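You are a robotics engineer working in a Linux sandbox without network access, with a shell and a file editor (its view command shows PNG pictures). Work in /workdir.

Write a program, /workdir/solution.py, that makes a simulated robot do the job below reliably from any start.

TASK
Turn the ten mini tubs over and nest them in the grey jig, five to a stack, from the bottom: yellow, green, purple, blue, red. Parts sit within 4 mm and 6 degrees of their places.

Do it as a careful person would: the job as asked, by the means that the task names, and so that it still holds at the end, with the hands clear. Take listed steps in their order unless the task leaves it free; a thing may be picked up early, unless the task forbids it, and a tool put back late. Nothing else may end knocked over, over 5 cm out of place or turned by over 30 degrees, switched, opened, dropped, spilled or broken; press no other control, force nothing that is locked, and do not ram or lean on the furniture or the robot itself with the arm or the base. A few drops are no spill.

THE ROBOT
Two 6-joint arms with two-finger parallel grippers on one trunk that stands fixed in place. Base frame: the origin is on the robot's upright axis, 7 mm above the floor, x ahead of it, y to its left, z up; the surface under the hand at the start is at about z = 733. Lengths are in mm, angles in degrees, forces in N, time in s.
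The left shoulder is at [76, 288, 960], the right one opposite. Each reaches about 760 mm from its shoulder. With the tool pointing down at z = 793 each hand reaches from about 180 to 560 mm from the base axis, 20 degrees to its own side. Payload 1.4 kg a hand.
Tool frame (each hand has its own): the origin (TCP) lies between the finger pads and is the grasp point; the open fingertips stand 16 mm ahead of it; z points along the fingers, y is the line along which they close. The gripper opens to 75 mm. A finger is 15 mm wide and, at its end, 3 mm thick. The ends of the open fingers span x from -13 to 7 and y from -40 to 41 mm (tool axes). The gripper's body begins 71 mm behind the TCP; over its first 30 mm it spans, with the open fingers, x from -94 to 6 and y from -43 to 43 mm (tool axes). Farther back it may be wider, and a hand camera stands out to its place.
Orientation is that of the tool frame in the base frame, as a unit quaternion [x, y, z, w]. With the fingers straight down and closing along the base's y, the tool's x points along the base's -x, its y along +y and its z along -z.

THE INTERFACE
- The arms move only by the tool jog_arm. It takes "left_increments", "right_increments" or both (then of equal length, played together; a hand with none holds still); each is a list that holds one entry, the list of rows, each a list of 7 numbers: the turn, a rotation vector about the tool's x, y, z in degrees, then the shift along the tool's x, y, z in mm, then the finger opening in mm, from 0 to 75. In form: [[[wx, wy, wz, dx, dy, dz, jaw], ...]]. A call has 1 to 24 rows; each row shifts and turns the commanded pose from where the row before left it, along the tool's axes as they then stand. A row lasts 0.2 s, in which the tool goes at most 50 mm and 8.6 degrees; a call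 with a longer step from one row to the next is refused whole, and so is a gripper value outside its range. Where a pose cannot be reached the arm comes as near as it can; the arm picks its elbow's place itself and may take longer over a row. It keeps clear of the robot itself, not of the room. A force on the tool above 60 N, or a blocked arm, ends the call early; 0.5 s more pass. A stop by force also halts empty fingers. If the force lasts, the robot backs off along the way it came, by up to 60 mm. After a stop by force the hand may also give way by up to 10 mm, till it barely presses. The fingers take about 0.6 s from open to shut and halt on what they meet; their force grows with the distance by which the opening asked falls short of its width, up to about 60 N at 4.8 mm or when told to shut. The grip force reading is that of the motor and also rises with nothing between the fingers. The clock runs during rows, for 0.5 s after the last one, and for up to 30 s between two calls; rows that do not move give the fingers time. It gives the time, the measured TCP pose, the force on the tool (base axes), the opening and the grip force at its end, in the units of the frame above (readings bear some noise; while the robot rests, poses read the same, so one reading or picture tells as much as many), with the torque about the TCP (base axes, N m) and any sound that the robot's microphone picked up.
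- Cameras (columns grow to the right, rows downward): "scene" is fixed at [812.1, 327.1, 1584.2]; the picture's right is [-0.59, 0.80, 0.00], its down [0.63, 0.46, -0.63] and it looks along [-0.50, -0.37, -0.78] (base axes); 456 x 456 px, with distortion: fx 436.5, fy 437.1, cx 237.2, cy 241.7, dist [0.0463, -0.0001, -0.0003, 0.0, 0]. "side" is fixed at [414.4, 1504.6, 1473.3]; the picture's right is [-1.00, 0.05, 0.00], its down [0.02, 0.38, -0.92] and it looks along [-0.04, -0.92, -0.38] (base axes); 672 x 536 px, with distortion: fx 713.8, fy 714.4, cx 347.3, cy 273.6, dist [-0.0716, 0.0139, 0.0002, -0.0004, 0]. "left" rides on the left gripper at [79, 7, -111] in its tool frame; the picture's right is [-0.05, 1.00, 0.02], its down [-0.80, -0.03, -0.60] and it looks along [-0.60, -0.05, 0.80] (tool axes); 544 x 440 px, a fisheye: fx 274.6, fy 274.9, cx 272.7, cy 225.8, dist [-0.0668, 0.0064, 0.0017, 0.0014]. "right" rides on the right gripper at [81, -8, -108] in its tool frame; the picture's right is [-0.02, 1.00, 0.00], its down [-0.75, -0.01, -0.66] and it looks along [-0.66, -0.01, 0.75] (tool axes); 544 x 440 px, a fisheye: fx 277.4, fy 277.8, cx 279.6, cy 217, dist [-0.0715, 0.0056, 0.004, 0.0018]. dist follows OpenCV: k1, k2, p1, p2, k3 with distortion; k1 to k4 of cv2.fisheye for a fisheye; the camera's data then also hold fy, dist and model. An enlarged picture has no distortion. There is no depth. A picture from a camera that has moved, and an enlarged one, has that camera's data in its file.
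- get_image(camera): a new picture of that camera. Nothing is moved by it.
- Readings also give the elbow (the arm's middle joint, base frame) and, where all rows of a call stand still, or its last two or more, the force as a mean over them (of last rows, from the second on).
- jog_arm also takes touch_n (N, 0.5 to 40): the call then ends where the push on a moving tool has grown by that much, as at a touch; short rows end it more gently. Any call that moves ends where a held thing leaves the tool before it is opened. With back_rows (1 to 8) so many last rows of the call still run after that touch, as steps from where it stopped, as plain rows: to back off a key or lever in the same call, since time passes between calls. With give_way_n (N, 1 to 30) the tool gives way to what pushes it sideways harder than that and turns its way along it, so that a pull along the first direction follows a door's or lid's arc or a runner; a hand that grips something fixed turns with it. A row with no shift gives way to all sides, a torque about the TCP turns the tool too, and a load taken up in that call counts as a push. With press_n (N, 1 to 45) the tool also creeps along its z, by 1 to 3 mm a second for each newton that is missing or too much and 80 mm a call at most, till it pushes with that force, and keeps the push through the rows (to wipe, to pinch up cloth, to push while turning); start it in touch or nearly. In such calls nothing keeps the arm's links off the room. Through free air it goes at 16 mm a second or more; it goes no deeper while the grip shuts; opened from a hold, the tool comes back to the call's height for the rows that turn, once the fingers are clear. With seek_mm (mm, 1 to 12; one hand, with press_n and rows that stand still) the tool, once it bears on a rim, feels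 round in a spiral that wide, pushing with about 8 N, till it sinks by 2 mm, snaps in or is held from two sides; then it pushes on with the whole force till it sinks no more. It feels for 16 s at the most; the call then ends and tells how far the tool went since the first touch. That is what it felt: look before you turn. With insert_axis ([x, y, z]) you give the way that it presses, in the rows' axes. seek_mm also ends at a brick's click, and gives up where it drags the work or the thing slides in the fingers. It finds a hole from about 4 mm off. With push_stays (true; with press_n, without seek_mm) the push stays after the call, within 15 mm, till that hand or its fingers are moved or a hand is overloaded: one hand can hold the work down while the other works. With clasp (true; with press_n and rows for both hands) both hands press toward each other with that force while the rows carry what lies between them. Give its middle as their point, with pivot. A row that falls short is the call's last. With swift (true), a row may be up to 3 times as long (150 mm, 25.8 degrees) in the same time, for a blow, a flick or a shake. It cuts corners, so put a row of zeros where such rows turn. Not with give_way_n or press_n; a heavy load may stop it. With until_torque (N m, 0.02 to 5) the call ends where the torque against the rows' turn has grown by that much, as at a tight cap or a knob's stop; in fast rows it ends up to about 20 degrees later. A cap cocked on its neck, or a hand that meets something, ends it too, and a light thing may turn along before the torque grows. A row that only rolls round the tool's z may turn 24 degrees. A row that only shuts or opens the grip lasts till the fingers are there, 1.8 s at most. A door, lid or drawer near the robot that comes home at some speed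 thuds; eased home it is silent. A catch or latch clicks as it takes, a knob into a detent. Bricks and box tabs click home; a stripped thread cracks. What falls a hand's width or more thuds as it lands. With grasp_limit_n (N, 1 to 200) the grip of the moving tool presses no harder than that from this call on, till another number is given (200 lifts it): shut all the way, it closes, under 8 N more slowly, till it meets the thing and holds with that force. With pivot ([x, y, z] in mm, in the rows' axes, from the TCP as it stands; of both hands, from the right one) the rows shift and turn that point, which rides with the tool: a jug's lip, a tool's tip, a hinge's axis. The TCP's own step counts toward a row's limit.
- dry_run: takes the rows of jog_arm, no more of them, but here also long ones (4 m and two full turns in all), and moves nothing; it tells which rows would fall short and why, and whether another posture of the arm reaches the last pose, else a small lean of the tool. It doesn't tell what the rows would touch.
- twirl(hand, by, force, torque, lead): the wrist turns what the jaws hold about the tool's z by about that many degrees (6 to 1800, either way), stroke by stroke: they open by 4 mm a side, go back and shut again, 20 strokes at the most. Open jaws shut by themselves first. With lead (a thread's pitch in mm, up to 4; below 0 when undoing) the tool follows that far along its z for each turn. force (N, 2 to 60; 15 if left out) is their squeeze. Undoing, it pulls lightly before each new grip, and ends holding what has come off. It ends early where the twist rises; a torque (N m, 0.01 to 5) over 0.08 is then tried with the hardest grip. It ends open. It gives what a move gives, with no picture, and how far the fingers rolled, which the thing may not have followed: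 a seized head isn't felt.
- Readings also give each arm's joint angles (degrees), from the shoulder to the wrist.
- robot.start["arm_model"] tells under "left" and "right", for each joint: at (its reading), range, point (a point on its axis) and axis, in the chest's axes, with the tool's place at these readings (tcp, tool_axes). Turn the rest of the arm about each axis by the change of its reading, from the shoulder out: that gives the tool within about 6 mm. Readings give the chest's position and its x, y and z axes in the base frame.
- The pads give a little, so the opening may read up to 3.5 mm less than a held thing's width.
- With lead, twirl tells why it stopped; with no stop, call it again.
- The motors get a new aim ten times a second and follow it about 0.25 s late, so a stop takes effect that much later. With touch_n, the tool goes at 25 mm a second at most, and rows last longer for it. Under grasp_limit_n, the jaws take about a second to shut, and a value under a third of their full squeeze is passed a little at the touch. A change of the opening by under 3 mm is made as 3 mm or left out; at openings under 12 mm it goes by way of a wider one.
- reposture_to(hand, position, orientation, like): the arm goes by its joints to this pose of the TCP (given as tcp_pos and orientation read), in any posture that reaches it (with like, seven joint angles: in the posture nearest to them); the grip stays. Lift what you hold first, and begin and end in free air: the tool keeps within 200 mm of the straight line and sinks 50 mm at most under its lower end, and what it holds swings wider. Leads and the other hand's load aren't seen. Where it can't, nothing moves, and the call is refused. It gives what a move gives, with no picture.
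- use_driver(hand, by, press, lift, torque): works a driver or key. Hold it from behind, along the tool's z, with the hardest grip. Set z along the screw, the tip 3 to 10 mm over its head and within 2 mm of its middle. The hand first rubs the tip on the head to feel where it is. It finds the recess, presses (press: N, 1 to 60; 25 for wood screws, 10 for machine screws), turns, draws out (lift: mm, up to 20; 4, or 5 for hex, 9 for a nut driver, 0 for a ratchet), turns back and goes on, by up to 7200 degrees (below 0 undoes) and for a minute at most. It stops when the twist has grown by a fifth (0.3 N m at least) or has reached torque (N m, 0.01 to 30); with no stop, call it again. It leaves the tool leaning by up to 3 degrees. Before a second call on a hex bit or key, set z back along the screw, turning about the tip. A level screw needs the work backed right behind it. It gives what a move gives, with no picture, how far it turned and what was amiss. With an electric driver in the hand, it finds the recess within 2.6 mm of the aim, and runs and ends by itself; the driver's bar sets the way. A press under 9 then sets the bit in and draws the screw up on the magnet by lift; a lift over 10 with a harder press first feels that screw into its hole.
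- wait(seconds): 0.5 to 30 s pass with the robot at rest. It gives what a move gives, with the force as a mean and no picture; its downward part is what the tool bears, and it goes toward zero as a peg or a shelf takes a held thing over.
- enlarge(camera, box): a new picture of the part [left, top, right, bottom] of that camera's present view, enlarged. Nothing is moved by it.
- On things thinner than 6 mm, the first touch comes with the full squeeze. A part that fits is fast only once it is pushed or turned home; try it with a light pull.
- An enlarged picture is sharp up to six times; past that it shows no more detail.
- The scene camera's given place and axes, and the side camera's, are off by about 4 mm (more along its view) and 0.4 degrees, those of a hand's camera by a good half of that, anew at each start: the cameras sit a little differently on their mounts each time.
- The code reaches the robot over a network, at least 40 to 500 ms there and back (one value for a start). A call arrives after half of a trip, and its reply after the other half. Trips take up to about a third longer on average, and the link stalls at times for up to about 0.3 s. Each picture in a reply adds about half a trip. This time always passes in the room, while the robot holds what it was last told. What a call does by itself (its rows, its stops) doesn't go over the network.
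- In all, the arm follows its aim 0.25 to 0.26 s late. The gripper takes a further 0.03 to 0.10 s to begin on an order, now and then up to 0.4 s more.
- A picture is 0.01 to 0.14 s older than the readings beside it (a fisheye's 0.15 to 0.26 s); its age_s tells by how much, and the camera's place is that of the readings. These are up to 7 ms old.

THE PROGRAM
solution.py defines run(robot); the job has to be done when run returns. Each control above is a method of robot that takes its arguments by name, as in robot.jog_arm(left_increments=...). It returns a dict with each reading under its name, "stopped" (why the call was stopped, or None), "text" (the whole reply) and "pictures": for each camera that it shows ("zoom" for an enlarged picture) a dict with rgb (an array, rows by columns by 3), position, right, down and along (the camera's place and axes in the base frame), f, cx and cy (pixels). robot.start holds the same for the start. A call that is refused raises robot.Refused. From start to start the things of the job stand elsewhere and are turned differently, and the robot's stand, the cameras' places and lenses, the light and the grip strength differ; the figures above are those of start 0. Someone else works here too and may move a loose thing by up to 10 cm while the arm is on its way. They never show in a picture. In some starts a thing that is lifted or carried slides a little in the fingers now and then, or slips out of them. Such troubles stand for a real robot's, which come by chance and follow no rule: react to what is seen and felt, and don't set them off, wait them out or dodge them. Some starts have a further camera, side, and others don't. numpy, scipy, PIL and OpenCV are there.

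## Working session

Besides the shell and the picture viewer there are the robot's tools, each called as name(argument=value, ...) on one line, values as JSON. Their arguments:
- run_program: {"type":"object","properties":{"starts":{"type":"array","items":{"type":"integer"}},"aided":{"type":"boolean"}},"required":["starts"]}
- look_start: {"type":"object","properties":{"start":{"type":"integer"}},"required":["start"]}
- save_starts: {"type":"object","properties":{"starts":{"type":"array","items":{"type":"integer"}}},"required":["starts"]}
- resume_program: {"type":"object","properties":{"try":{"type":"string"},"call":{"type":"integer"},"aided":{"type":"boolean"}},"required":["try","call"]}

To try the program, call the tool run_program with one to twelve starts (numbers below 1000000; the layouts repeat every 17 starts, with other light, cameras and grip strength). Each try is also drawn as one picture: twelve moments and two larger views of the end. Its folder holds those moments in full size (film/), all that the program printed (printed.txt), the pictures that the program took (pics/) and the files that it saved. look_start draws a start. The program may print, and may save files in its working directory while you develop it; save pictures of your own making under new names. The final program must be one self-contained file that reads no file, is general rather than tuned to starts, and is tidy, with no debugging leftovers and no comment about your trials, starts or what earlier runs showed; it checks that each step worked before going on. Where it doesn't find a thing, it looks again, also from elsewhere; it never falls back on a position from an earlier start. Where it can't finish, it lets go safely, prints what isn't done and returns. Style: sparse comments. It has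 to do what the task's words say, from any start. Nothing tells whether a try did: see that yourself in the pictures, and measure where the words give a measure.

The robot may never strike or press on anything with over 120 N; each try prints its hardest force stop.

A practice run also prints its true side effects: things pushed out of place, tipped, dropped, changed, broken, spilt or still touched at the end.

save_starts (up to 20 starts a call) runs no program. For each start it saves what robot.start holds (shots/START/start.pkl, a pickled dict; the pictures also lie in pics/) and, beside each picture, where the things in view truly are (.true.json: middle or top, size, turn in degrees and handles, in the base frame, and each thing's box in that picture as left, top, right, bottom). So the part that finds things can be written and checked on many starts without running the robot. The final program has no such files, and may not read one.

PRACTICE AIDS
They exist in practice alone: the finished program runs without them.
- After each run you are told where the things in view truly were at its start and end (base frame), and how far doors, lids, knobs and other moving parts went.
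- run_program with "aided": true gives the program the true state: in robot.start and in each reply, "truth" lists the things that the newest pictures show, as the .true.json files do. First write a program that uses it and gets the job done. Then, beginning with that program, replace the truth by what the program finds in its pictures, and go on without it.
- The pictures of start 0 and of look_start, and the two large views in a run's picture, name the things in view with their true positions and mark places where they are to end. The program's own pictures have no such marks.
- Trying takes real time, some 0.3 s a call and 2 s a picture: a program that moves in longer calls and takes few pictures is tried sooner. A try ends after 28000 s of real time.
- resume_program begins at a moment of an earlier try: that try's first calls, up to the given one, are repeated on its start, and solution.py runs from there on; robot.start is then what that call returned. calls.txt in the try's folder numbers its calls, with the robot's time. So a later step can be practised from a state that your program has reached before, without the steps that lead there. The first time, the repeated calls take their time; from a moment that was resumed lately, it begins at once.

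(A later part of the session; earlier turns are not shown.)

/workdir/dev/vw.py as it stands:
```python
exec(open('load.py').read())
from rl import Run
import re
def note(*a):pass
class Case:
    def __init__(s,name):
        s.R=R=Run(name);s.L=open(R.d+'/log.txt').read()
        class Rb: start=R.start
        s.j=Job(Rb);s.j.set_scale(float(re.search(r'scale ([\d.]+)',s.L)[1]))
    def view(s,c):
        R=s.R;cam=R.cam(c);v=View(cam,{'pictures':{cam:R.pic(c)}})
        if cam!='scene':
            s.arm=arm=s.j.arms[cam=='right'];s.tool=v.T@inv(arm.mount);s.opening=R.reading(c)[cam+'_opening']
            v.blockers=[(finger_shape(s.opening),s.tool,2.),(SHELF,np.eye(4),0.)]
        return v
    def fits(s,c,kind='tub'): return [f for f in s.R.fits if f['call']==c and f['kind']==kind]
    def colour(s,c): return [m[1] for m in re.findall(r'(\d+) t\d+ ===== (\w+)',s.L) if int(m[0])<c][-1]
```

```bash
cd /workdir/dev && cat src/20_shape* src/30_view* src/35_find*
```

```text
class Shape:
    """Convex solids, with points along their edges and the two face normals at each point."""

    def __init__(self, solids, lines=(), spacing=4.0):
        self.solids = [np.asarray(v, float) for v in solids]
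        faces, edges = [], list(lines)
        for vertices in self.solids:
            hull = ConvexHull(vertices)
            faces.append(np.unique(hull.equations.round(4), axis=0))
            for i, j in ((i, j) for i, row in enumerate(hull.neighbors) for j in row if j > i):
                n1, n2 = hull.equations[i, :3], hull.equations[j, :3]
                if n1 @ n2 < 0.9999:
                    a, b = vertices[np.intersect1d(hull.simplices[i], hull.simplices[j])]
                    edges.append((a, b, n1, n2))
        self.planes = np.array([np.resize(planes, (max(map(len, faces)), 4)) for planes in faces])
        rows = []
        for a, b, n1, n2 in edges:
            count = max(1, round(norm(b - a) / spacing))
            for t in (np.arange(count) + 0.5) / count:
                rows.append(np.r_[a + t * (b - a), unit(b - a), n1, n2, norm(b - a) / count])
        rows = np.array(rows)
        self.points, self.tangents, self.n1, self.n2 = np.split(rows[:, :12], 4, axis=1)
        self.lengths = rows[:, 12]
        self.crease = (self.n1 * self.n2).sum(1) < 0.75

    def joined(self, other, T):
        """This shape together with another one at pose T in its frame."""
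        both, planes = copy(self), [*self.planes, *other.planes @ inv(T)]
        both.planes = np.array([np.resize(faces, (max(map(len, planes)), 4)) for faces in planes])
        both.points = np.r_[self.points, apply(T, other.points)]
        both.tangents = np.r_[self.tangents, other.tangents @ T[:3, :3].T]
        both.n1, both.n2 = np.r_[self.n1, other.n1 @ T[:3, :3].T], np.r_[self.n2, other.n2 @ T[:3, :3].T]
        both.lengths, both.crease = np.r_[self.lengths, other.lengths], np.r_[self.crease, other.crease]
        return both

    def crossed(self, eye, points, end=1.0, margin=-0.3):
        """Which rays from the eye through the points meet a solid before `end` times their length."""
        rate = self.planes[..., :3] @ (points - eye).T + 1e-9
        t = (margin - self.planes @ np.r_[eye, 1])[..., None] / rate
        enter = np.where(rate < 0, t, 0).max(1, initial=0)
        return (enter < np.where(rate > 0, t, end).min(1, initial=end)).any(0)

    def distance(self, points):
        """Roughly how far the points lie outside the shape."""
        return (self.planes[..., :3] @ points.T + self.planes[..., 3:]).max(1).min(0)

    def facing(self, eye):
        """For each edge point, how many of its two faces are turned to the eye."""
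        return sum(np.einsum("nk,nk->n", eye - self.points, normals) > 0 for normals in (self.n1, self.n2))

    def edges_from(self, eye, stride=1):
        """Indices of the edge points that show from the eye."""
        faces = self.facing(eye)
        seen = np.flatnonzero((faces == 1) | (self.crease & (faces == 2)))[::stride]
        return seen[~self.crossed(eye, self.points[seen])]


def ring(a, b, radius, z):
    """Corner points of a rounded rectangle with half sides a and b."""
    points = []
    for k, (sx, sy) in enumerate(((1, 1), (-1, 1), (-1, -1), (1, -1))):
        for t in np.radians(90 * k + np.array([0, 30, 60, 90])):
            points.append([sx * (a - radius) + radius * np.cos(t), sy * (b - radius) + radius * np.sin(t), z])
    return np.array(points)


def box(x, y, z):
    return np.array([[i, j, k] for i in x for j in y for k in z], float)


@cache
def tub_shape(scale, squeeze=0.0):
    (a, b, h), size = TUB, scale * np.array([1, 1 - squeeze, 1])
    body = np.r_[ring(*BASE, 8.5, -h), ring(a - 5.0, b - 4.4, 7.7, h - 1)]
    rim = np.r_[ring(a, b, 12.5, h - 5.6), ring(a - 1.2, b - 1.2, 11.3, h)]
    mouth = ring(a - 5.7, b - 5.7, 7, h - 0.01) * size
    shape = Shape([body * size, rim * size], [(p, q, UP, UP * 1e-3) for p, q in zip(mouth, np.roll(mouth, -1, 0))])
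    shape.crease &= shape.points[:, 2] < (h - 0.005) * scale  # the rim's top is rounded
    return shape


def jig_shape(scale):
    """The jig's frame is in the middle of the plate's top, x along the pockets."""
    a, b, thickness = PLATE
    section = ((0, 0), (4.7, 11.7), (12.2, 11.7), (12.2, 0))
    solids = [box((-a, a), (-b, b), (-thickness, 0))]
    for y, side in product((-POCKET_Y, POCKET_Y), (-1, 1)):
        solids.append([(end, y + side * (29.9 + u), z) for u, z in section for end in (-40.8, 40.8)])
        solids.append([(side * (52.1 + u), y + end, z) for u, z in section for end in (-18.9, 18.9)])
    return Shape([np.array(s) * scale for s in solids], spacing=6.0)


def finger_shape(opening):
    """Both fingers and the gripper's body, in the tool frame."""
    finger = [(x, y, TIP) for x in (-7, 7) for y in (0, 3)] + [(x, y, -60) for x in (-62, 7) for y in (0, 28)]
    fingers = [[(x, side * (opening / 2 + y), z) for x, y, z in finger] for side in (-1, 1)]
    return Shape(fingers + [box((-94, 7), (-45, 45), (-100, -60))], spacing=20)


class View:
    """A picture with its camera's model and pose, and the known solids that hide parts of it."""

    def __init__(self, camera, reply):
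        self.camera, picture = camera, reply["pictures"][camera]
        axes = np.column_stack([picture[k] for k in ("right", "down", "along")])
        self.T = pose(Rotation.from_matrix(axes).as_matrix(), picture["position"])
        self.focal = np.array([picture["f"], picture.get("fy", picture["f"])])
        self.centre = np.array([picture["cx"], picture["cy"]]) - PIXEL_OFFSET
        self.dist = np.array(picture.get("dist", np.zeros(5)), float)
        self.fisheye = picture.get("model") == "fisheye"
        self.rgb = np.asarray(picture["rgb"])
        self.blockers = []
        r, g, b = cv2.split(cv2.GaussianBlur(self.rgb.astype(np.float32), (0, 0), 0.8))
        total = r + g + b + 40
        u, v = r - (g + b) / 2, 0.866 * (g - b)
        self.chroma = np.hypot(u, v)
        self.saturation = self.chroma / (np.maximum(np.maximum(r, g), b) + 8)
        # The hue circle is stretched from red to yellow, where tubs and wood have to be told apart.
        self.hue = np.interp(np.degrees(np.arctan2(v, u)), (-180, -5, 65, 180), (-120, 0, 160, 240)).astype(np.float32)
        self.light = total - 40
        tint = 18 * np.clip(3 * self.saturation - 0.4, 0, 1) * self.chroma / (self.chroma + 12)
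        angle = np.radians(self.hue)
        self.channels = [np.log(total) * 22, u / total * 45, v / total * 45, tint * np.cos(angle), tint * np.sin(angle)]
        lit = np.ones(total.shape, np.uint8)
        if self.fisheye:
            lit[:] = 0
            cv2.fillConvexPoly(lit, cv2.convexHull(cv2.findNonZero((self.light > 30).astype(np.uint8))), 1)
        self.valid = cv2.erode(lit, np.ones((7, 7), np.uint8), borderValue=0).astype(np.float32)

    def project(self, points):
        p = (np.asarray(points, float) - self.T[:3, 3]) @ self.T[:3, :3]
        k = self.dist
        if self.fisheye:
            r = norm(p[..., :2], axis=-1, keepdims=True) + 1e-9
            t = np.minimum(np.arctan2(r, p[..., 2:]), 1.5)
            xy = p[..., :2] / r * t * (1 + k[0] * t**2 + k[1] * t**4 + k[2] * t**6 + k[3] * t**8)
        else:
            xy = p[..., :2] / np.maximum(p[..., 2:], 1)
            r2 = np.minimum((xy**2).sum(-1, keepdims=True), 1.5)
            xy = xy * (1 + k[0] * r2 + k[1] * r2**2)
        return xy * self.focal + self.centre

    def visible(self, points):
        keep = sample(self.valid, self.project(points)) > 0.99 if len(points) else np.zeros(0, bool)
        for shape, T, margin in self.blockers:
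            keep &= ~shape.crossed(apply(inv(T), self.T[:3, 3]), apply(inv(T), points), margin=margin)
        return keep

    def likeness(self, hue):
        """How much each pixel looks like plastic of this hue."""
        if hue is GREY:
            return np.clip((0.36 - self.saturation) / 0.12, 0, 1)
        width = 16 + 200 / (self.chroma + 1)
        return np.exp(-((hue_gap(self.hue, hue) / width) ** 2)) * np.clip((self.saturation - 0.2) / 0.15, 0, 1)

    def paint(self, colour):
        """A map whose mean is large only over a patch of one even hue that may be this colour."""
        return np.exp(3j * np.radians(self.hue)) * (1 - self.likeness(GREY)) * (hue_gap(self.hue, HUES[colour]) < 45)

    @cached_property
    def edge_maps(self):
        """For twelve directions, how near each pixel is to an edge that runs that way."""
        dy, dx = np.gradient(np.stack(self.channels), axis=(1, 2))
        angles = np.radians(np.arange(12, dtype=np.float32) * 15)
        slopes = [norm(dx * np.cos(a) + dy * np.sin(a), axis=0) for a in angles]
        maps, kernel = [], np.ones((5, 5) if self.fisheye else (3, 3))
        for k in range(12):
            edge = np.maximum(slopes[(k + 6) % 12] - slopes[k], 0) ** 2 * self.valid
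            maps.append(cv2.blur(cv2.dilate(edge / (edge + 1.0), kernel), (3, 3)))
        return np.array(maps)


def hue_gap(a, b):
    return np.abs((a - b + 180) % 360 - 180)


def sample(image, pixels):
    pixels = np.asarray(pixels, np.float32)
    flat = pixels.reshape(len(pixels), -1, 2)
    return cv2.remap(image.astype(np.float32, copy=False), flat, None, cv2.INTER_LINEAR).reshape(pixels.shape[:-1])


class Edges:
    """The picture's edges that lie across the edges of a shape at pose T."""

    def __init__(self, view, shape, T, like, reach):
        eye = apply(inv(T), view.T[:3, 3])
        seen = shape.edges_from(eye)
        whole = shape.lengths[seen].sum() + 1e-9
        seen = seen[view.visible(apply(T, shape.points[seen]))]
        self.cover = shape.lengths[seen].sum() / whole
        self.count = len(seen)
        if self.count < 12:
            return
        local = shape.points[seen]
        outline = (shape.facing(eye)[seen] == 1) & ~shape.crossed(eye, local, np.inf)
        points = apply(T, local)
        pixels = view.project(points)
        flow = np.stack([view.project(points + 0.1 * axis) - pixels for axis in T[:3, :3].T], 1) / 0.1
        along = np.einsum("nk,nkj->nj", shape.tangents[seen], flow)
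        self.weight = np.minimum(norm(along, axis=1) * shape.lengths[seen] / 5, 1)
        along = unit(along)
        across = along[:, ::-1] * [1, -1]
        slope = np.einsum("nkj,nj->nk", flow, across)
        outward = np.where((slope * (shape.n1 + shape.n2)[seen]).sum(1, keepdims=True) < 0, -1, 1)
        across, slope = across * outward, slope * outward
        self.jacobian = np.c_[slope, np.radians(np.cross(local, slope))]
        self.fine = np.hypot(0.6, 0.35 * np.median(norm(slope, axis=1)))
        self.radius = int(np.clip(np.percentile(norm(self.jacobian * reach, axis=1), 80), 4 * self.fine, 90))
        steps = np.arange(-self.radius - 3, self.radius + 4)
        grid = pixels[:, None] + steps[:, None] * across[:, None]
        wide = [(grid + offset * along[:, None]).astype(np.float32) for offset in (-1.5, 0, 1.5)]
        profiles = np.stack([sum(sample(image, line) for line in wide) / 3 for image in [like, *view.channels]])
        change = norm(profiles[1:, :, 2:] - profiles[1:, :, :-2], axis=0)
        before, here, after = change[:, 1:-3], change[:, 2:-2], change[:, 3:-1]
        peak = (here > before) & (here >= after) & (sample(view.valid, grid)[:, 3:-3] > 0.99)
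        self.offsets = steps[3:-3] + peak * 0.5 * (before - after) / np.minimum(before - 2 * here + after, -1e-6)
        self.strength = peak * here**3 / (here**3 + 2.5**3)
        inside, outside = profiles[0, :, :-6], profiles[0, :, 6:]
        self.quality = self.strength * np.where(
            outline[:, None],
            (0.25 + 0.75 * inside) * (0.4 + 0.6 * np.clip(1.5 * (inside - outside), 0, 1)),
            0.15 + 0.55 * np.maximum(inside, outside),
        )

    def nearness(self, step, sigma):
        return np.exp(-0.5 * ((self.offsets - (self.jacobian @ step)[:, None]) / sigma) ** 2)

    def support(self, values):
        near = self.nearness(np.zeros(6), 1.3 * self.fine)
        return self.weight @ (values * near).max(1) / self.weight.sum()

    def guesses(self, spread, count):
        """The best few of many trial steps, each unlike the others."""
        trials = TRIALS * spread
        blur = max(1.0, self.radius / 12)
        field = gaussian_filter1d(maximum_filter1d(self.quality, 2 * int(blur) + 1, axis=1), blur, axis=1)
        moves = trials @ self.jacobian.T
        columns = np.clip(moves.round().astype(int) + self.radius, 0, 2 * self.radius)
        scores = field[np.arange(self.count), columns] @ self.weight
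        chosen = []
        for _ in range(count):
            best = scores.argmax()
            chosen.append(trials[best])
            scores[np.abs(moves - moves[best]).mean(1) < 1.5 * blur] = -1
        return chosen

    def solve(self, drift, spread, sigmas):
        """The pose step that best lays the shape's edges on the picture's."""
        step, prior = np.zeros(6), 1 / spread**2
        for sigma in sigmas:
            pull = self.quality * self.nearness(step, sigma)
            total = pull.sum(1)
            aim = (pull * self.offsets).sum(1) / (total + 1e-9)
            weighted = self.jacobian.T * (self.weight * total / (total + 0.25) / (2 * sigma**2))
            step = np.linalg.solve(weighted @ self.jacobian + np.diag(prior), weighted @ aim - prior * drift)
        return step


Fit = namedtuple("Fit", "T score edges cover")


def fit(view, shape, start, spread, hues, guesses=4):
    """Pose of a shape near `start`; spread gives its doubt along and about its own axes."""
    spread = np.maximum(np.array(spread, float), 0.01)
    like = np.max([view.likeness(hue) for hue in hues], 0).astype(np.float32)
    best = Fit(start, 0.0, 0.0, 0.0)
    first = Edges(view, shape, start, like, 2.2 * spread)
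    if first.count < 12:
        return best
    for step in first.guesses(spread, guesses) + [np.zeros(6)]:
        T = start
        for share in (0.8, 0.4, 0.15, 0.0, 0.0):
            T = T @ pose(rot(step[3:]), step[:3])
            edges = Edges(view, shape, T, like, share * spread)
            if edges.count < 12:
                break
            moved = inv(start) @ T
            drift = np.r_[moved[:3, 3], rotvec(moved[:3, :3])]
            step = edges.solve(drift, spread, np.geomspace(edges.radius / 2.5, max(edges.radius / 8, edges.fine), 6))
        else:
            score = edges.support(edges.quality) * np.exp(-0.004 * ((drift / spread) ** 2).sum())
            if score > best.score:
                best = Fit(T, score, edges.support(edges.strength), edges.cover)
    return best


def search(view, shape, stances, area, paint, count):
    """Likely poses of a shape that rests in one of these stances within area (x0, x1, y0, y1)."""
    cell, (height, width) = 72, paint.shape
    slides = np.array(list(product(np.arange(-cell / 2, cell / 2, 4), repeat=2)))

    def indices(pixels):
        moved = np.tensordot(np.c_[np.ones(len(slides)), slides], pixels, 1)
        columns, rows = (moved + 0.5).astype(np.int32).transpose(1, 0, 2)
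        return rows.clip(0, height - 1) * width + columns.clip(0, width - 1)

    found = []
    for x, y in product(np.arange(area[0] + cell / 2, area[1], cell), np.arange(area[2] + cell / 2, area[3], cell)):
        middles = np.c_[slides + (x, y), np.full(len(slides), stances[0][2, 3])]
        if sample(np.abs(paint), view.project(middles)).mean() < 0.1:
            continue
        for stance in stances:
            T = shift(x, y) @ stance
            seen = shape.edges_from(apply(inv(T), view.T[:3, 3]), 3)
            points = apply(T, shape.points[seen])
            pixels, *flow = view.project(points + np.eye(3, k=-1)[:, None])
            along = view.project(points + shape.tangents[seen] @ T[:3, :3].T) - pixels
            bins = np.round(np.degrees(np.arctan2(along[:, 1], along[:, 0])) / 15).astype(np.int32) % 12
            outline = np.array([pixels, *(flow - pixels)]).transpose(0, 2, 1)
            inner = 0.7 * outline[..., ::3] + 0.3 * outline.mean(2, keepdims=True)
            weight = norm(along, axis=1)
            scores = view.edge_maps.take(bins * paint.size + indices(outline)) @ weight / weight.sum()
            scores *= np.abs(paint.take(indices(inner)).mean(1)) ** 3
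            found.append((scores.max(), shift(*slides[scores.argmax()]) @ T))
    chosen = []
    for _, T in sorted(found, key=lambda item: -item[0]):
        if all(max(gap(alike(T, other), other)) > 30 for other in chosen):
            chosen.append(T)
            if len(chosen) == count:
                break
    return chosen


def inner_hue(view, shape, T):
    """The hue just within the edges of a shape at T."""
    points = apply(T, shape.points[shape.edges_from(apply(inv(T), view.T[:3, 3]))])
    pixels = view.project(points[view.visible(points)])
    columns, rows = (pixels + 3 * unit(view.project(T[:3, 3]) - pixels)).round().astype(int).T
    hues = view.hue[rows, columns][view.saturation[rows, columns] > 0.3]
    return np.median(hues) if len(hues) > 8 else None


def colour_of(hue):
    return min(HUES, key=lambda name: hue_gap(hue, HUES[name]))
```

```bash
cd /workdir/dev && ls && cat build.sh && cat q.py && cat sm.sh lg.sh && cat ed.py && ls /workdir /workdir/tries | head -60
```

```text
base0.py
build.sh
chk.py
dp.py
dr.sh
dv.py
e.py
e1.py
e2.py
e3.py
ed.py
fb.py
jb.pkl
jb0.py
jb1.py
jb2.py
jb3.pkl
jb3.py
jb4.py
kin0.py
lg.sh
load.py
mont.py
mot0.py
ov.py
q.py
rl.py
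sm.sh
src
src_016
src_018
src_020
src_021
src_023
st1.py
st2.py
st3.py
st4.py
st5.py
t1.py
t10.py
t11.py
t12.py
t13.py
t14.py
t15.py
t16.py
t17.py
t18.py
t19.py
t2.py
t20.py
t21.py
t22.py
t23.py
t24.py
t25.py
t26.py
t27.py
t28.py
t29.py
t3.py
t30.py
t31.py
t32.py
t4.py
t5.py
t6.py
t7.py
t8.py
t9.py
tail.py
v_geom.py
v_shape.py
v_view.py
vw.py
x1.py
x2.py
x3.py
#!/bin/bash
cd /workdir/dev
if [ "$1" = final ]; then cat src/*.py > ../solution.py; else cat src/*.py $2 tail.py > ../solution.py; fi
python3 -m py_compile ../solution.py && wc -l ../solution.py; rm -rf ../__pycache__
python3 chk.py
exec(open('vw.py').read())
C=Case('023_start101');R=C.R;j=C.j
arm=j.arms[1];A=tcp(R.reading(313),'right');B=tcp(R.reading(315),'right');arm.locate(A)
top=shift(417,-62,830)@turn(z=-8)
ih=inv(tcp(R.reading(311),'right'))@C.fits(312)[0]['T']
hand=finger_shape(68).points
for q in arm.travel(B)[14:34]:
    T=arm.forward(q);P=apply(T,hand);Q=apply(T@ih,j.tub_shape.points);cam=apply(T,arm.mount[:3,3]);w=apply(T@inv(arm.end),arm.wrist)
    d=lambda X:j.tub_shape.distance(apply(inv(top),X)).min().round()
    print(show(T),'hand',P[:,2].min().round(),d(P),'tub',Q[:,2].min().round(),d(Q),'cam',cam.round(),'wrist',w.round())
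arm=j.arms[0];arm.locate(tcp(R.reading(315),'left'))
for q in arm.swing(tcp(R.reading(316),'left'))[::2]:
    T=arm.forward(q);print(show(T),apply(T,arm.mount[:3,3]).round())
#!/bin/bash
# summary of runs: ./sm.sh 014
for d in /workdir/runs/$1*; do echo "## $d"; grep -E "${2:-scale|!!|TROUBLE|Error|searched|slid}" $d/log.txt | cut -c1-170; grep RESULT $d/log.txt | awk '{printf "%s ", $4}'; tail -1 $d/log.txt | cut -c1-60; done
#!/bin/bash
awk -v a=$2 -v b=$3 '$1>=a && $1<=b' /workdir/runs/$1/log.txt | cut -c1-150 | sed 's/  */ /g'
def edit(p,*pairs):
    s=open(p).read()
    for a,b in pairs:
        assert s.count(a)==1,(p,a,s.count(a))
        s=s.replace(a,b)
    open(p,'w').write(s)
def between(p,a,b,new):
    s=open(p).read();i=s.index(a);j=s.index(b,i) if b else len(s);open(p,'w').write(s[:i]+new+s[j:])
/workdir:
dev
pics
runs
shots
solution.py
start0ls: cannot access '/workdir/tries': No such file or directory
```

```bash
cd /workdir/dev && cat vw.py && cat rl.py && cat tail.py && cat chk.py && cat x3.py && ls /workdir/runs | tail -30 && ls /workdir/runs/023_start101 && ./lg.sh 023_start101 0 130
```

```text
exec(open('load.py').read())
from rl import Run
import re
def note(*a):pass
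class Case:
    def __init__(s,name):
        s.R=R=Run(name);s.L=open(R.d+'/log.txt').read()
        class Rb: start=R.start
        s.j=Job(Rb);s.j.set_scale(float(re.search(r'scale ([\d.]+)',s.L)[1]))
    def view(s,c):
        R=s.R;cam=R.cam(c);v=View(cam,{'pictures':{cam:R.pic(c)}})
        if cam!='scene':
            s.arm=arm=s.j.arms[cam=='right'];s.tool=v.T@inv(arm.mount);s.opening=R.reading(c)[cam+'_opening']
            v.blockers=[(finger_shape(s.opening),s.tool,2.),(SHELF,np.eye(4),0.)]
        return v
    def fits(s,c,kind='tub'): return [f for f in s.R.fits if f['call']==c and f['kind']==kind]
    def colour(s,c): return [m[1] for m in re.findall(r'(\d+) t\d+ ===== (\w+)',s.L) if int(m[0])<c][-1]
import pickle,glob,numpy as np
from PIL import Image
class Run:
    def __init__(s,name):
        s.d=sorted(glob.glob(f'/workdir/runs/{name}'))[-1];R=pickle.load(open(s.d+'/rec.pkl','rb'));s.start,s.rec,s.fits=R['start'],R['rec'],R['fits']
        fs=sorted((f for f in glob.glob(s.d+'/pics/*.png') if '/000_' not in f),key=lambda f:int(f.split('/')[-1].split('_')[0]))
        calls=[i+1 for i,(n,k,r) in enumerate(s.rec) if r['pictures']]
        if len(fs)!=len(calls): print('pics',len(fs),'calls',len(calls))
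        s.file=dict(zip(calls,fs))
    def rgb(s,c): return np.array(Image.open(s.file[c]).convert('RGB')) if c else np.array(s.start['pictures']['scene']['rgb'])
    def cam(s,c): return list(s.rec[c-1][2]['pictures'])[0]
    def pic(s,c): return dict(list(s.rec[c-1][2]['pictures'].values())[0],rgb=s.rgb(c))
    def reading(s,c):
        while 'left_opening' not in s.rec[c-1][2]: c-=1
        return s.rec[c-1][2]


# ---- development only ----
import pickle as _pk, os as _os, sys as _sys, traceback as _tb
_log = open("log.txt", "w"); _rec = []; _state = {"t": 0}
def _fmt(x):
    if isinstance(x, np.ndarray) and x.shape == (4, 4): return f"{np.round(x[:3,3],1).tolist()}{np.round(rotvec(x[:3,:3]),1).tolist()}".replace(",", "")
    if isinstance(x, np.ndarray): return str(np.round(x, 1).tolist()).replace(",", "")
    if isinstance(x, (float, np.floating)): return f"{x:.3g}" if abs(x) < 1 else f"{x:.4g}"
    return str(x)
def note(*a):
    print(f"{len(_rec):3d} t{_state['t']:.0f}", *map(_fmt, a), file=_log, flush=True)
class _Spy:
    def __init__(s, robot): s._r = robot; s.start = robot.start; s.Refused = robot.Refused
    def __getattr__(s, name):
        def call(**k):
            try: r = getattr(s._r, name)(**k)
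            except s.Refused as e: note("!! refused", name, str(e)[:200]); raise
            _rec.append((name, k, r)); _state["t"] = r.get("t", _state["t"])
            x = [l for l in r["text"].split("\n") if not l.startswith(("left_", "right_", "chest", "t:", "taken", "every row")) and "joints allow" not in l and "of its own" not in l]
            if x or r["stopped"]: note("!!", name, str(x)[:200])
            return r
        return call
_fit = fit; _fits = []
def fit(view, shape, start, spread, hue, guesses=4, **k):  
    F = _fit(view, shape, start, spread, hue, guesses, **k)
    if guesses > 2:
        fr = _sys._getframe(1)
        while fr.f_code.co_name in ('match','see','<listcomp>','<genexpr>','see_jig'): fr = fr.f_back
        kind = "tub" if len(shape.solids) == 2 else "jig"
        note("     fit", fr.f_code.co_name, kind, F.score, F.edges, F.cover, inv(start) @ F.T)
        def px(T):
            eye = view.T[:3, 3]; seen = shape.edges_from(apply(inv(T), eye)); P = apply(T, shape.points[seen]); keep = np.ones(len(P), bool)
            for o, pl, m in view.blockers: keep &= ~o.crossed(apply(inv(pl), eye), apply(inv(pl), P), margin=m)
            return view.project(P[keep]).astype(np.float32)
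        _fits.append(dict(call=getattr(view, "_call", 0), who=fr.f_code.co_name, kind=kind, start=start, spread=spread, hue=hue, T=F.T, score=F[1:], px=px(F.T), px0=px(start)))
    return F
_vinit = View.__init__
def _vi(s, *a, **k): _vinit(s, *a, **k); s._call = len(_rec)
View.__init__ = _vi
_run = run
def run(robot):
    try: _run(_Spy(robot))
    except Exception: print(_tb.format_exc()[-900:]); note(_tb.format_exc())
    finally:
        for _, _, r in _rec:
            for p in r["pictures"].values(): p.pop("rgb", None)
        _pk.dump(dict(start=robot.start, rec=_rec, fits=_fits), open("rec.pkl", "wb"))
import ast,builtins,sys
src=open('/workdir/solution.py').read();t=ast.parse(src)
d=set(dir(builtins));u={};attrs=set();used=set()
for n in ast.walk(t):
    if isinstance(n,(ast.FunctionDef,ast.ClassDef)): d.add(n.name);attrs.add(n.name)
    elif isinstance(n,ast.arg): d.add(n.arg)
    elif isinstance(n,ast.alias): d.add((n.asname or n.name).split('.')[0])
    elif isinstance(n,ast.ExceptHandler) and n.name: d.add(n.name)
    elif isinstance(n,ast.Name): (d.add(n.id) if not isinstance(n.ctx,ast.Load) else u.setdefault(n.id,n.lineno))
    elif isinstance(n,ast.Attribute):
        if isinstance(n.ctx,ast.Store): attrs.add(n.attr)
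        else: used.add(n.attr)
bad={k:v for k,v in u.items() if k not in d}
for n in ast.walk(t):
    if isinstance(n,ast.Attribute) and isinstance(n.value,ast.Name) and n.value.id in('self','arm','job','view','tub','giver','taker') and n.attr not in attrs: bad[n.attr]=n.lineno
if bad: print('UNDEFINED',bad)
print('unused',[k for k in (d|attrs)-set(dir(builtins))-set(u)-used if not k.startswith('_')])


# ---- practice: let tubs fall on purpose ----
_follow = Rig.follow; _dr = dict(rng=None, done=set())
def _f(self, paths, speed=36.0, rest=3):
    if _dr["rng"] is None: _dr["rng"] = np.random.default_rng(int(abs(self.robot.start["left_tcp_pos"][0]) * 1000))
    rng = _dr["rng"]
    (arm, path), = paths.items(); n = sum(self.stacks.values())
    if arm.load and len(path) == 48 and n not in _dr["done"] and (arm.opening < 20 or rng.random() < 0.45):
        _dr["done"].add(n)
        if rng.random() < DROP_RATE:
            P = np.array([arm.forward(q)[:3, 3] for q in path]); L = np.r_[0, np.cumsum(norm(np.diff(P, axis=0), axis=1))]
            k = max(2, int(np.searchsorted(L, rng.uniform(0.05, 1) * L[-1])))
            _follow(self, {arm: path[:k]}, speed, 0)
            note("DROP", arm.load.colour, "rim" if arm.opening < 20 else "base", arm.tool @ arm.load.in_hand)
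            self.grip(arm, OPEN)
            with suppress(Trouble): _follow(self, {arm: arm.line(arm.tool @ shift(z=-30))}, 30, 3)
            self.robot.get_image(camera="scene")
            arm.load = None
            raise Trouble("dropped on purpose")
    _follow(self, paths, speed, rest)
Rig.follow = _f
DROP_RATE = 0.5
PATIENCE = 6
020_start25
020_start29
021_start34
021_start36
021_start37
021_start38
021_start40
021_start42
021_start45
021_start48
022_start34
022_start36
022_start38
022_start40
022_start42
022_start45
022_start48
022_start49
023_start100
023_start101
023_start102
023_start103
023_start104
023_start105
023_start106
023_start107
023_start108
023_start109
023_start110
023_start111
calls.txt
film
film.png
log.txt
pics
printed.txt
rec.pkl
solution.py
 5 t5 fit best jig 0.41 0.546 1 [1.3 -4.5 -0.4][0.0 0.1 -2.3]
 5 t5 fit best jig 0.192 0.308 1 [-4.7 -2.8 0.2][0.0 -0.0 -1.5]
 5 t5 fit best jig 0.108 0.213 1 [-4.4 4.6 -0.4][-0.0 0.0 -2.2]
 5 t5 fit best jig 0.0997 0.161 0.974 [1.2 1.5 -0.2][0.0 0.0 2.6]
 5 t5 fit best jig 0.389 0.525 1 [1.7 -4.4 -0.4][0.0 0.1 3.6]
 5 t5 fit best jig 0.21 0.314 1 [5.5 -0.5 0.0][0.0 -0.0 0.7]
 5 t5 fit best jig 0.255 0.371 1 [7.3 0.3 0.1][-0.0 0.0 2.8]
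 5 t5 fit best jig 0.209 0.315 1 [12.5 5.6 -0.5][-0.0 0.0 3.3]
 5 t5 scale 1.085 jig 0.41 [414.8 5.4 740.1][0.0 0.0 -8.3]
 5 t5 fit best jig 0.478 0.63 0.849 [-15.6 8.0 20.8][-0.8 -4.5 -0.0]
 5 t5 fit best jig 0.243 0.314 0.765 [-16.5 -5.2 4.2][-4.5 5.3 9.4]
 5 t5 fit best jig 0.24 0.332 0.795 [-11.5 17.2 15.0][2.6 -1.5 -12.7]
 5 t5 fit best jig 0.19 0.275 0.814 [-16.2 21.0 -2.0][-6.0 -6.4 17.7]
 5 t5 fit align jig 0.491 0.625 0.847 [-0.1 0.2 0.5][0.1 0.2 -0.1]
 5 t5 fit align jig 0.49 0.63 0.849 [-0.2 -0.0 -0.1][-0.0 -0.2 0.2]
 5 t5 skew left [3.3 -1.2 -7.5][4.6 -1.0 2.0]
 5 t5 fit best jig 0.499 0.663 0.956 [-9.2 -16.2 29.1][3.9 -2.0 -2.5]
 5 t5 fit best jig 0.228 0.306 1 [-14.3 -10.4 20.5][0.3 -4.8 1.6]
 5 t5 fit best jig 0.31 0.432 0.941 [-26.7 -2.4 3.0][3.9 -0.8 3.5]
 5 t5 fit best jig 0.282 0.39 0.803 [-0.3 -30.8 -3.8][4.5 -8.2 0.1]
 5 t5 fit align jig 0.517 0.662 0.952 [-0.2 -0.3 0.5][-0.1 0.0 -0.0]
 5 t5 fit align jig 0.517 0.662 0.952 [-0.0 -0.0 0.0][-0.0 0.0 0.0]
 5 t5 skew right [1.4 -7.4 -3.7][2.5 -2.0 -2.8]
 5 t5 yellow 1.012 [487.9 205.3 766.7][179.0 -9.3 -0.1] TAKEN
 5 t5 yellow 0.802 [439.8 -386.8 771.8][-9.9 179.1 -1.0] TAKEN
 5 t5 green 0.953 [341.8 387.0 765.7][175.3 -35.7 0.0] TAKEN
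 5 t5 green 0.821 [251.5 -52.5 764.5][118.6 -134.7 1.1] TAKEN
 5 t5 purple 0.911 [453.3 -216.1 763.3][15.3 -178.9 2.0] TAKEN
 5 t5 purple 0.908 [327.7 271.1 768.6][175.6 -35.1 0.7] TAKEN
 5 t5 blue 0.983 [515.3 355.2 761.8][-178.8 18.3 0.9] TAKEN
 5 t5 blue 0.818 [254.6 -219.0 760.2][0.6 -179.5 2.7] TAKEN
 5 t5 red 0.972 [295.4 109.7 765.4][123.2 -130.0 2.3] TAKEN
 5 t5 red 0.902 [258.0 -384.9 766.4][-179.1 16.1 0.4] TAKEN
 5 t5 ===== yellow
 5 t5 plan left -19.56 [2.2 -0.0 -24.1][15.7 -0.0 179.3] None tub [487.9 205.3 766.7][179.0 -9.3 -0.1]
 8 t41 fit spot tub 0.674 0.84 1 [22.6 7.5 -9.0][0.9 4.3 -2.3]
 10 t44 fit take tub 0.741 0.883 0.946 [-4.2 3.4 3.9][-0.8 -0.3 0.4]
 10 t44 outside [-5.1 3.0 -3.4][-1.1 -0.1 -0.3]
 12 t49 gripped 70.6 71.29
 13 t49 fit take tub 0.731 0.841 0.952 [-3.9 1.6 -0.0][-0.1 -1.0 0.3]
 13 t49 taken [-4.4 2.3 -0.5][2.3 -0.2 -179.6]
 14 t51 meeting [-0.0 -0.1 0.0 0.2 0.0 -0.0] 20
 17 t61 fit hand_over tub 0.524 0.644 0.971 [4.7 3.4 1.0][-3.8 -3.5 -0.1]
 19 t64 fit take tub 0.533 0.65 0.911 [-0.4 1.5 0.9][0.8 -0.0 -0.2]
 19 t64 outside [0.5 0.3 -0.2][-0.8 -0.1 0.0]
 22 t72 gripped 7.2 71.29
 23 t72 fit take tub 0.529 0.65 0.667 [-1.8 -3.1 -0.6][-0.8 0.2 0.5]
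 23 t72 taken [-1.1 -2.7 0.6][-1.1 0.0 0.6]
 26 t80 pocket right -1 0 [35.9 -41.5 22.9][-161.5 -3.9 38.6]
 28 t85 fit see_load tub 0.64 0.844 0.67 [-1.4 1.4 0.2][1.0 0.4 -0.0]
 28 t85 fit offset jig 0.502 0.653 0.789 [-11.9 7.7 -1.7][0.4 2.3 -0.1]
 28 t85 fit offset jig 0.507 0.654 0.789 [-0.0 -0.0 0.0][0.0 0.0 -0.0]
 28 t85 over seat [-5.8 8.5 52.8][1.0 1.4 -0.3]
 30 t88 fit see_load tub 0.594 0.78 0.666 [0.9 -0.9 0.4][-0.1 -0.1 0.2]
 30 t88 fit offset jig 0.509 0.652 0.71 [-0.4 -1.3 -0.9][0.2 -0.1 0.0]
 30 t88 fit offset jig 0.51 0.652 0.71 [0.0 -0.0 -0.0][0.0 0.0 0.0]
 30 t88 over seat [1.6 -3.7 19.9][-0.5 -0.6 -0.2]
 32 t90 fit see_load tub 0.6 0.78 0.666 [0.1 -0.0 0.1][0.1 -0.0 0.0]
 32 t90 fit offset jig 0.513 0.657 0.722 [1.8 -1.2 2.3][-0.0 -0.2 -0.0]
 32 t90 fit offset jig 0.515 0.657 0.722 [0.0 -0.0 0.0][-0.0 -0.0 -0.0]
 32 t90 over seat [2.3 -2.2 16.4][-0.3 -0.6 -0.1]
 34 t93 fit see_load tub 0.54 0.698 0.666 [-0.1 0.3 0.0][0.2 0.0 -0.1]
 34 t93 fit offset jig 0.514 0.662 0.67 [0.4 -2.8 -1.9][-0.1 0.1 -0.2]
 34 t93 fit offset jig 0.516 0.662 0.67 [0.0 -0.0 -0.0][0.0 0.0 -0.0]
 34 t93 over seat [-0.5 -1.5 1.0][0.1 0.1 -0.0]
 37 t98 fit place jig 0.478 0.62 0.68 [-1.5 6.8 1.2][0.4 0.2 0.2]
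 37 t98 fit place jig 0.489 0.619 0.68 [-0.0 0.0 0.0][-0.0 0.0 0.0]
 37 t98 fit check_stack tub 0.561 0.657 0.948 [-0.4 -1.0 0.5][0.8 0.4 -0.3]
 37 t98 RESULT 0 [-0.4 -1.0 0.5][0.8 0.4 -0.3]
 37 t98 ===== yellow
 37 t98 plan right -32.43 [-2.2 0.0 -24.1][0.0 -10.0 0.0] None tub [439.8 -386.8 771.8][-9.9 179.1 -1.0]
 39 t104 fit spot tub 0.666 0.796 1 [-21.4 -0.4 -6.1][-1.7 -2.6 0.8]
 41 t107 fit take tub 0.764 0.886 1 [3.4 -1.0 0.5][-0.1 0.4 -0.0]
 41 t107 outside [-4.0 1.0 -0.9][0.3 -0.5 -0.4]
 43 t112 gripped 67.9 71.29
 44 t112 fit take tub 0.566 0.661 0.94 [3.2 1.0 -3.6][0.7 0.1 -0.4]
 44 t112 taken [4.1 -0.7 -3.4][0.9 0.2 -0.4]
 45 t114 meeting [-0.0 -0.1 0.0 0.2 0.0 -0.0] 20
 48 t124 fit hand_over tub 0.47 0.573 0.935 [-8.6 8.4 13.4][1.1 -2.9 0.9]
 50 t126 fit take tub 0.5 0.592 0.901 [-1.1 0.4 -1.0][0.9 0.7 -0.4]
 50 t126 outside [0.8 -3.0 -0.9][-0.6 0.7 0.5]
 53 t134 gripped 7.2 71.29
 54 t134 fit take tub 0.467 0.617 0.669 [1.1 0.3 -1.0][0.6 0.5 0.8]
 54 t134 taken [0.4 2.6 -0.5][0.1 0.6 0.3]
 57 t143 pocket left 1 0 [34.7 40.6 25.0][162.9 -5.0 -38.3]
 59 t148 fit see_load tub 0.664 0.793 0.664 [-3.7 -0.2 -3.0][-0.6 -0.6 -1.0]
 59 t148 slid [-3.7 -0.2 -3.0][-0.6 -0.6 -1.0]
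 59 t148 fit offset jig 0.485 0.652 0.828 [-4.3 -23.5 5.1][-3.2 -0.1 -0.1]
 59 t148 fit offset jig 0.496 0.652 0.828 [-0.0 -0.0 0.0][0.0 -0.0 0.0]
 59 t148 over seat [-5.7 -16.3 53.5][-3.5 -1.3 -1.1]
 61 t151 fit see_load tub 0.638 0.758 0.68 [1.0 1.1 0.7][0.2 -0.1 -0.3]
 61 t151 fit offset jig 0.453 0.606 0.771 [-3.4 0.4 0.1][-0.5 0.1 -0.1]
 61 t151 fit offset jig 0.454 0.606 0.771 [-0.0 -0.0 0.0][-0.0 0.0 -0.0]
 61 t151 over seat [-2.9 1.0 19.5][-0.1 0.0 0.0]
 63 t153 fit see_load tub 0.668 0.78 0.683 [-0.2 -0.1 0.1][-0.0 0.1 0.2]
 63 t153 fit offset jig 0.454 0.607 0.723 [1.1 0.2 2.4][-0.0 -0.2 0.0]
 63 t153 fit offset jig 0.455 0.607 0.723 [-0.0 0.0 0.0][0.0 -0.0 0.0]
 63 t153 over seat [2.0 -0.4 14.3][-0.0 -0.6 0.2]
 65 t156 fit see_load tub 0.584 0.725 0.676 [0.2 0.2 0.5][-0.2 0.2 -0.5]
 65 t156 fit offset jig 0.444 0.601 0.675 [-2.4 1.3 -2.5][0.2 0.2 -0.1]
 65 t156 fit offset jig 0.447 0.6 0.676 [-0.0 -0.0 -0.0][-0.0 0.0 -0.0]
 65 t156 fit offset jig 0.446 0.6 0.675 [-2.4 1.3 -2.4][0.2 0.2 -0.1]
 65 t156 fit offset jig 0.446 0.601 0.675 [-0.0 0.0 0.0][0.0 -0.0 0.0]
 65 t156 over seat [0.9 0.5 3.7][-0.6 -0.1 -0.4]
 68 t162 fit place jig 0.535 0.712 0.635 [5.0 -4.1 1.4][-0.4 -0.1 0.2]
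 68 t162 fit place jig 0.543 0.71 0.633 [0.1 -0.1 -0.2][-0.1 -0.0 -0.0]
 68 t162 fit check_stack tub 0.564 0.683 0.944 [0.5 -0.3 2.3][-0.8 0.4 0.6]
 68 t162 RESULT 0 [0.5 -0.3 2.3][-0.8 0.4 0.6]
 68 t162 fit check_stack tub 0.583 0.698 0.925 [-0.6 -0.2 -0.1][-0.3 0.4 0.1]
 68 t162 top 0 [-0.6 -0.2 -0.1][-0.3 0.4 0.1]
 68 t162 ===== green
 68 t162 plan right -2.257 [-2.2 0.0 -24.1][0.0 -10.0 0.0] None tub [251.5 -52.5 764.5][118.6 -134.7 1.1]
 71 t171 fit spot tub 0.597 0.81 1 [-16.1 1.9 -10.4][-1.1 -6.0 1.0]
 73 t174 fit take tub 0.644 0.798 1 [4.4 -0.5 -1.7][-0.1 0.3 0.3]
 73 t174 outside [-4.6 1.5 2.1][0.2 -0.5 -0.7]
 75 t179 gripped 68.8 71.29
 76 t179 fit take tub 0.633 0.762 1 [2.7 1.1 -2.4][0.4 2.9 -0.1]
 76 t179 taken [1.5 -0.3 -3.9][0.9 2.8 -0.4]
 77 t181 meeting [-0.2 -0.1 -0.0 0.1 -0.3 0.0] 20
 81 t192 fit hand_over tub 0.474 0.631 0.912 [-11.4 7.5 8.6][1.1 -3.8 1.2]
 83 t195 fit take tub 0.517 0.669 0.894 [0.1 -0.7 -1.4][0.4 0.1 -0.5]
 83 t195 outside [-1.4 -2.7 -1.5][-0.4 0.2 0.2]
 85 t202 gripped 6.8 71.29
 86 t202 fit take tub 0.479 0.643 0.655 [1.7 2.0 0.3][1.3 0.5 -0.4]
 86 t202 taken [1.0 4.7 0.7][1.3 0.4 -1.2]
 89 t210 pocket left 1 0.786 [28.2 40.0 23.7][163.3 -1.9 -28.0]
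 91 t215 fit see_load tub 0.518 0.761 0.651 [-1.2 -0.3 -0.9][-0.2 0.0 -0.5]
 91 t215 fit offset jig 0.522 0.705 0.83 [4.5 0.8 -3.8][1.1 0.1 0.0]
 91 t215 fit offset jig 0.522 0.704 0.83 [-0.0 -0.0 0.0][0.0 0.0 -0.0]
 91 t215 fit check_stack tub 0.615 0.755 0.594 [-0.0 0.1 2.8][-0.7 0.9 0.4]
 91 t215 top 0 [-0.0 0.1 2.8][-0.7 0.9 0.4]
 91 t215 over seat [3.4 -0.0 93.7][1.4 0.0 -0.5]
 93 t219 fit see_load tub 0.566 0.746 0.658 [-0.8 -1.8 -1.3][-1.0 -0.3 0.8]
 93 t219 fit offset jig 0.501 0.676 0.814 [-3.6 1.3 -1.0][-0.2 -0.0 -0.0]
 93 t219 fit offset jig 0.502 0.673 0.814 [-0.0 -0.0 -0.0][-0.0 0.0 -0.0]
 93 t219 over seat [-5.1 -0.5 54.6][-1.0 -0.1 1.0]
 95 t221 fit see_load tub 0.56 0.764 0.662 [0.1 0.0 0.1][-0.2 0.0 0.2]
 95 t221 fit offset jig 0.498 0.667 0.858 [0.5 -0.1 3.4][0.0 -0.3 -0.1]
 95 t221 fit offset jig 0.504 0.67 0.858 [-0.1 0.0 0.1][0.0 0.1 0.1]
 95 t221 over seat [1.6 -0.8 46.8][-0.3 -0.5 0.3]
 99 t229 fit place jig 0.505 0.693 0.714 [1.5 -1.9 -1.4][-0.5 -0.1 0.2]
 99 t229 fit place jig 0.506 0.692 0.718 [0.3 -0.2 -0.5][-0.1 -0.2 0.1]
 99 t229 fit check_stack tub 0.624 0.783 0.849 [-0.1 0.6 1.4][-1.1 0.1 -0.1]
 99 t229 RESULT 1 [-0.1 0.6 1.4][-1.1 0.1 -0.1]
 99 t229 fit check_stack tub 0.655 0.788 1 [-0.4 0.1 -0.3][-0.1 0.2 -0.1]
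 99 t229 top 0 [-0.4 0.1 -0.3][-0.1 0.2 -0.1]
 99 t229 ===== green
 99 t229 plan left -29.37 [2.2 -0.0 -24.1][15.7 -0.0 179.3] None tub [341.8 387.0 765.7][175.3 -35.7 0.0]
101 t234 fit spot tub 0.539 0.723 1 [16.8 -12.8 -0.1][2.9 2.7 -1.6]
103 t237 fit take tub 0.632 0.835 0.939 [-6.1 4.6 -4.2][1.0 -0.5 -0.5]
103 t237 outside [-4.1 5.2 5.3][1.0 -0.3 0.3]
105 t239 fit take tub 0.613 0.829 1 [0.4 -0.5 -3.0][-0.3 -0.1 0.3]
105 t239 outside [0.3 -1.0 2.3][-0.6 -0.4 -0.0]
107 t244 gripped 69.8 71.29
108 t244 fit take tub 0.575 0.781 0.93 [-3.2 2.4 0.8][0.8 -1.0 -0.2]
108 t244 taken [-2.9 2.0 0.9][-1.7 -1.2 179.7]
109 t246 meeting [-0.0 -0.1 -0.0 0.2 0.0 -0.0] 20
113 t257 fit hand_over tub 0.505 0.614 0.976 [4.0 2.1 -0.2][-2.0 -3.9 0.2]
115 t260 fit take tub 0.507 0.632 0.905 [-1.6 1.8 0.9][-0.5 0.5 1.0]
115 t260 outside [1.3 3.8 0.5][0.6 0.6 0.5]
117 t266 gripped 7.2 71.29
118 t266 fit take tub 0.516 0.681 0.679 [0.7 -0.9 0.7][-0.1 -0.3 -1.4]
118 t266 taken [0.8 -0.6 1.0][0.2 -0.2 -1.2]
121 t274 pocket right -1 0.0283 [35.4 -42.0 23.3][-162.9 -6.1 39.7]
123 t279 fit see_load tub 0.566 0.827 0.67 [-1.5 -0.8 0.6][0.5 0.5 1.8]
123 t279 fit offset jig 0.458 0.644 0.833 [0.9 3.3 -2.6][-0.3 -0.1 0.5]
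123 t279 fit offset jig 0.459 0.646 0.833 [-0.0 -0.0 0.0][-0.0 0.0 -0.0]
123 t279 fit check_stack tub 0.604 0.806 0.671 [0.7 -0.2 2.8][1.6 0.6 -0.7]
123 t279 top 0 [0.7 -0.2 2.8][1.6 0.6 -0.7]
123 t279 over seat [3.1 2.5 96.0][0.2 0.2 1.4]
125 t283 fit see_load tub 0.56 0.778 0.674 [-0.9 1.3 -1.0][0.6 -0.3 -0.4]
125 t283 fit offset jig 0.468 0.661 0.839 [1.0 -3.8 -0.3][0.1 0.1 -0.5]
125 t283 fit offset jig 0.471 0.661 0.839 [0.0 -0.0 0.0][-0.0 -0.0 -0.0]
125 t283 over seat [-1.4 -2.9 52.8][0.4 -0.2 0.3]
129 t291 fit place jig 0.48 0.668 0.744 [-1.5 2.8 2.4][0.1 -0.2 0.2]
129 t291 fit place jig 0.483 0.668 0.743 [-0.0 -0.0 0.0][0.0 0.0 0.0]
129 t291 fit check_stack tub 0.619 0.757 0.833 [-0.6 -0.3 0.3][0.8 0.3 -0.0]
129 t291 RESULT 1 [-0.6 -0.3 0.3][0.8 0.3 -0.0]
129 t291 fit check_stack tub 0.634 0.778 0.855 [-0.4 -0.5 -0.5][-0.1 0.1 0.1]
129 t291 top 1 [-0.4 -0.5 -0.5][-0.1 0.1 0.1]
129 t291 ===== purple
129 t291 plan right -20.97 [-2.2 0.0 -24.1][0.0 -10.0 0.0] None tub [453.3 -216.1 763.3][15.3 -178.9 2.0]
```

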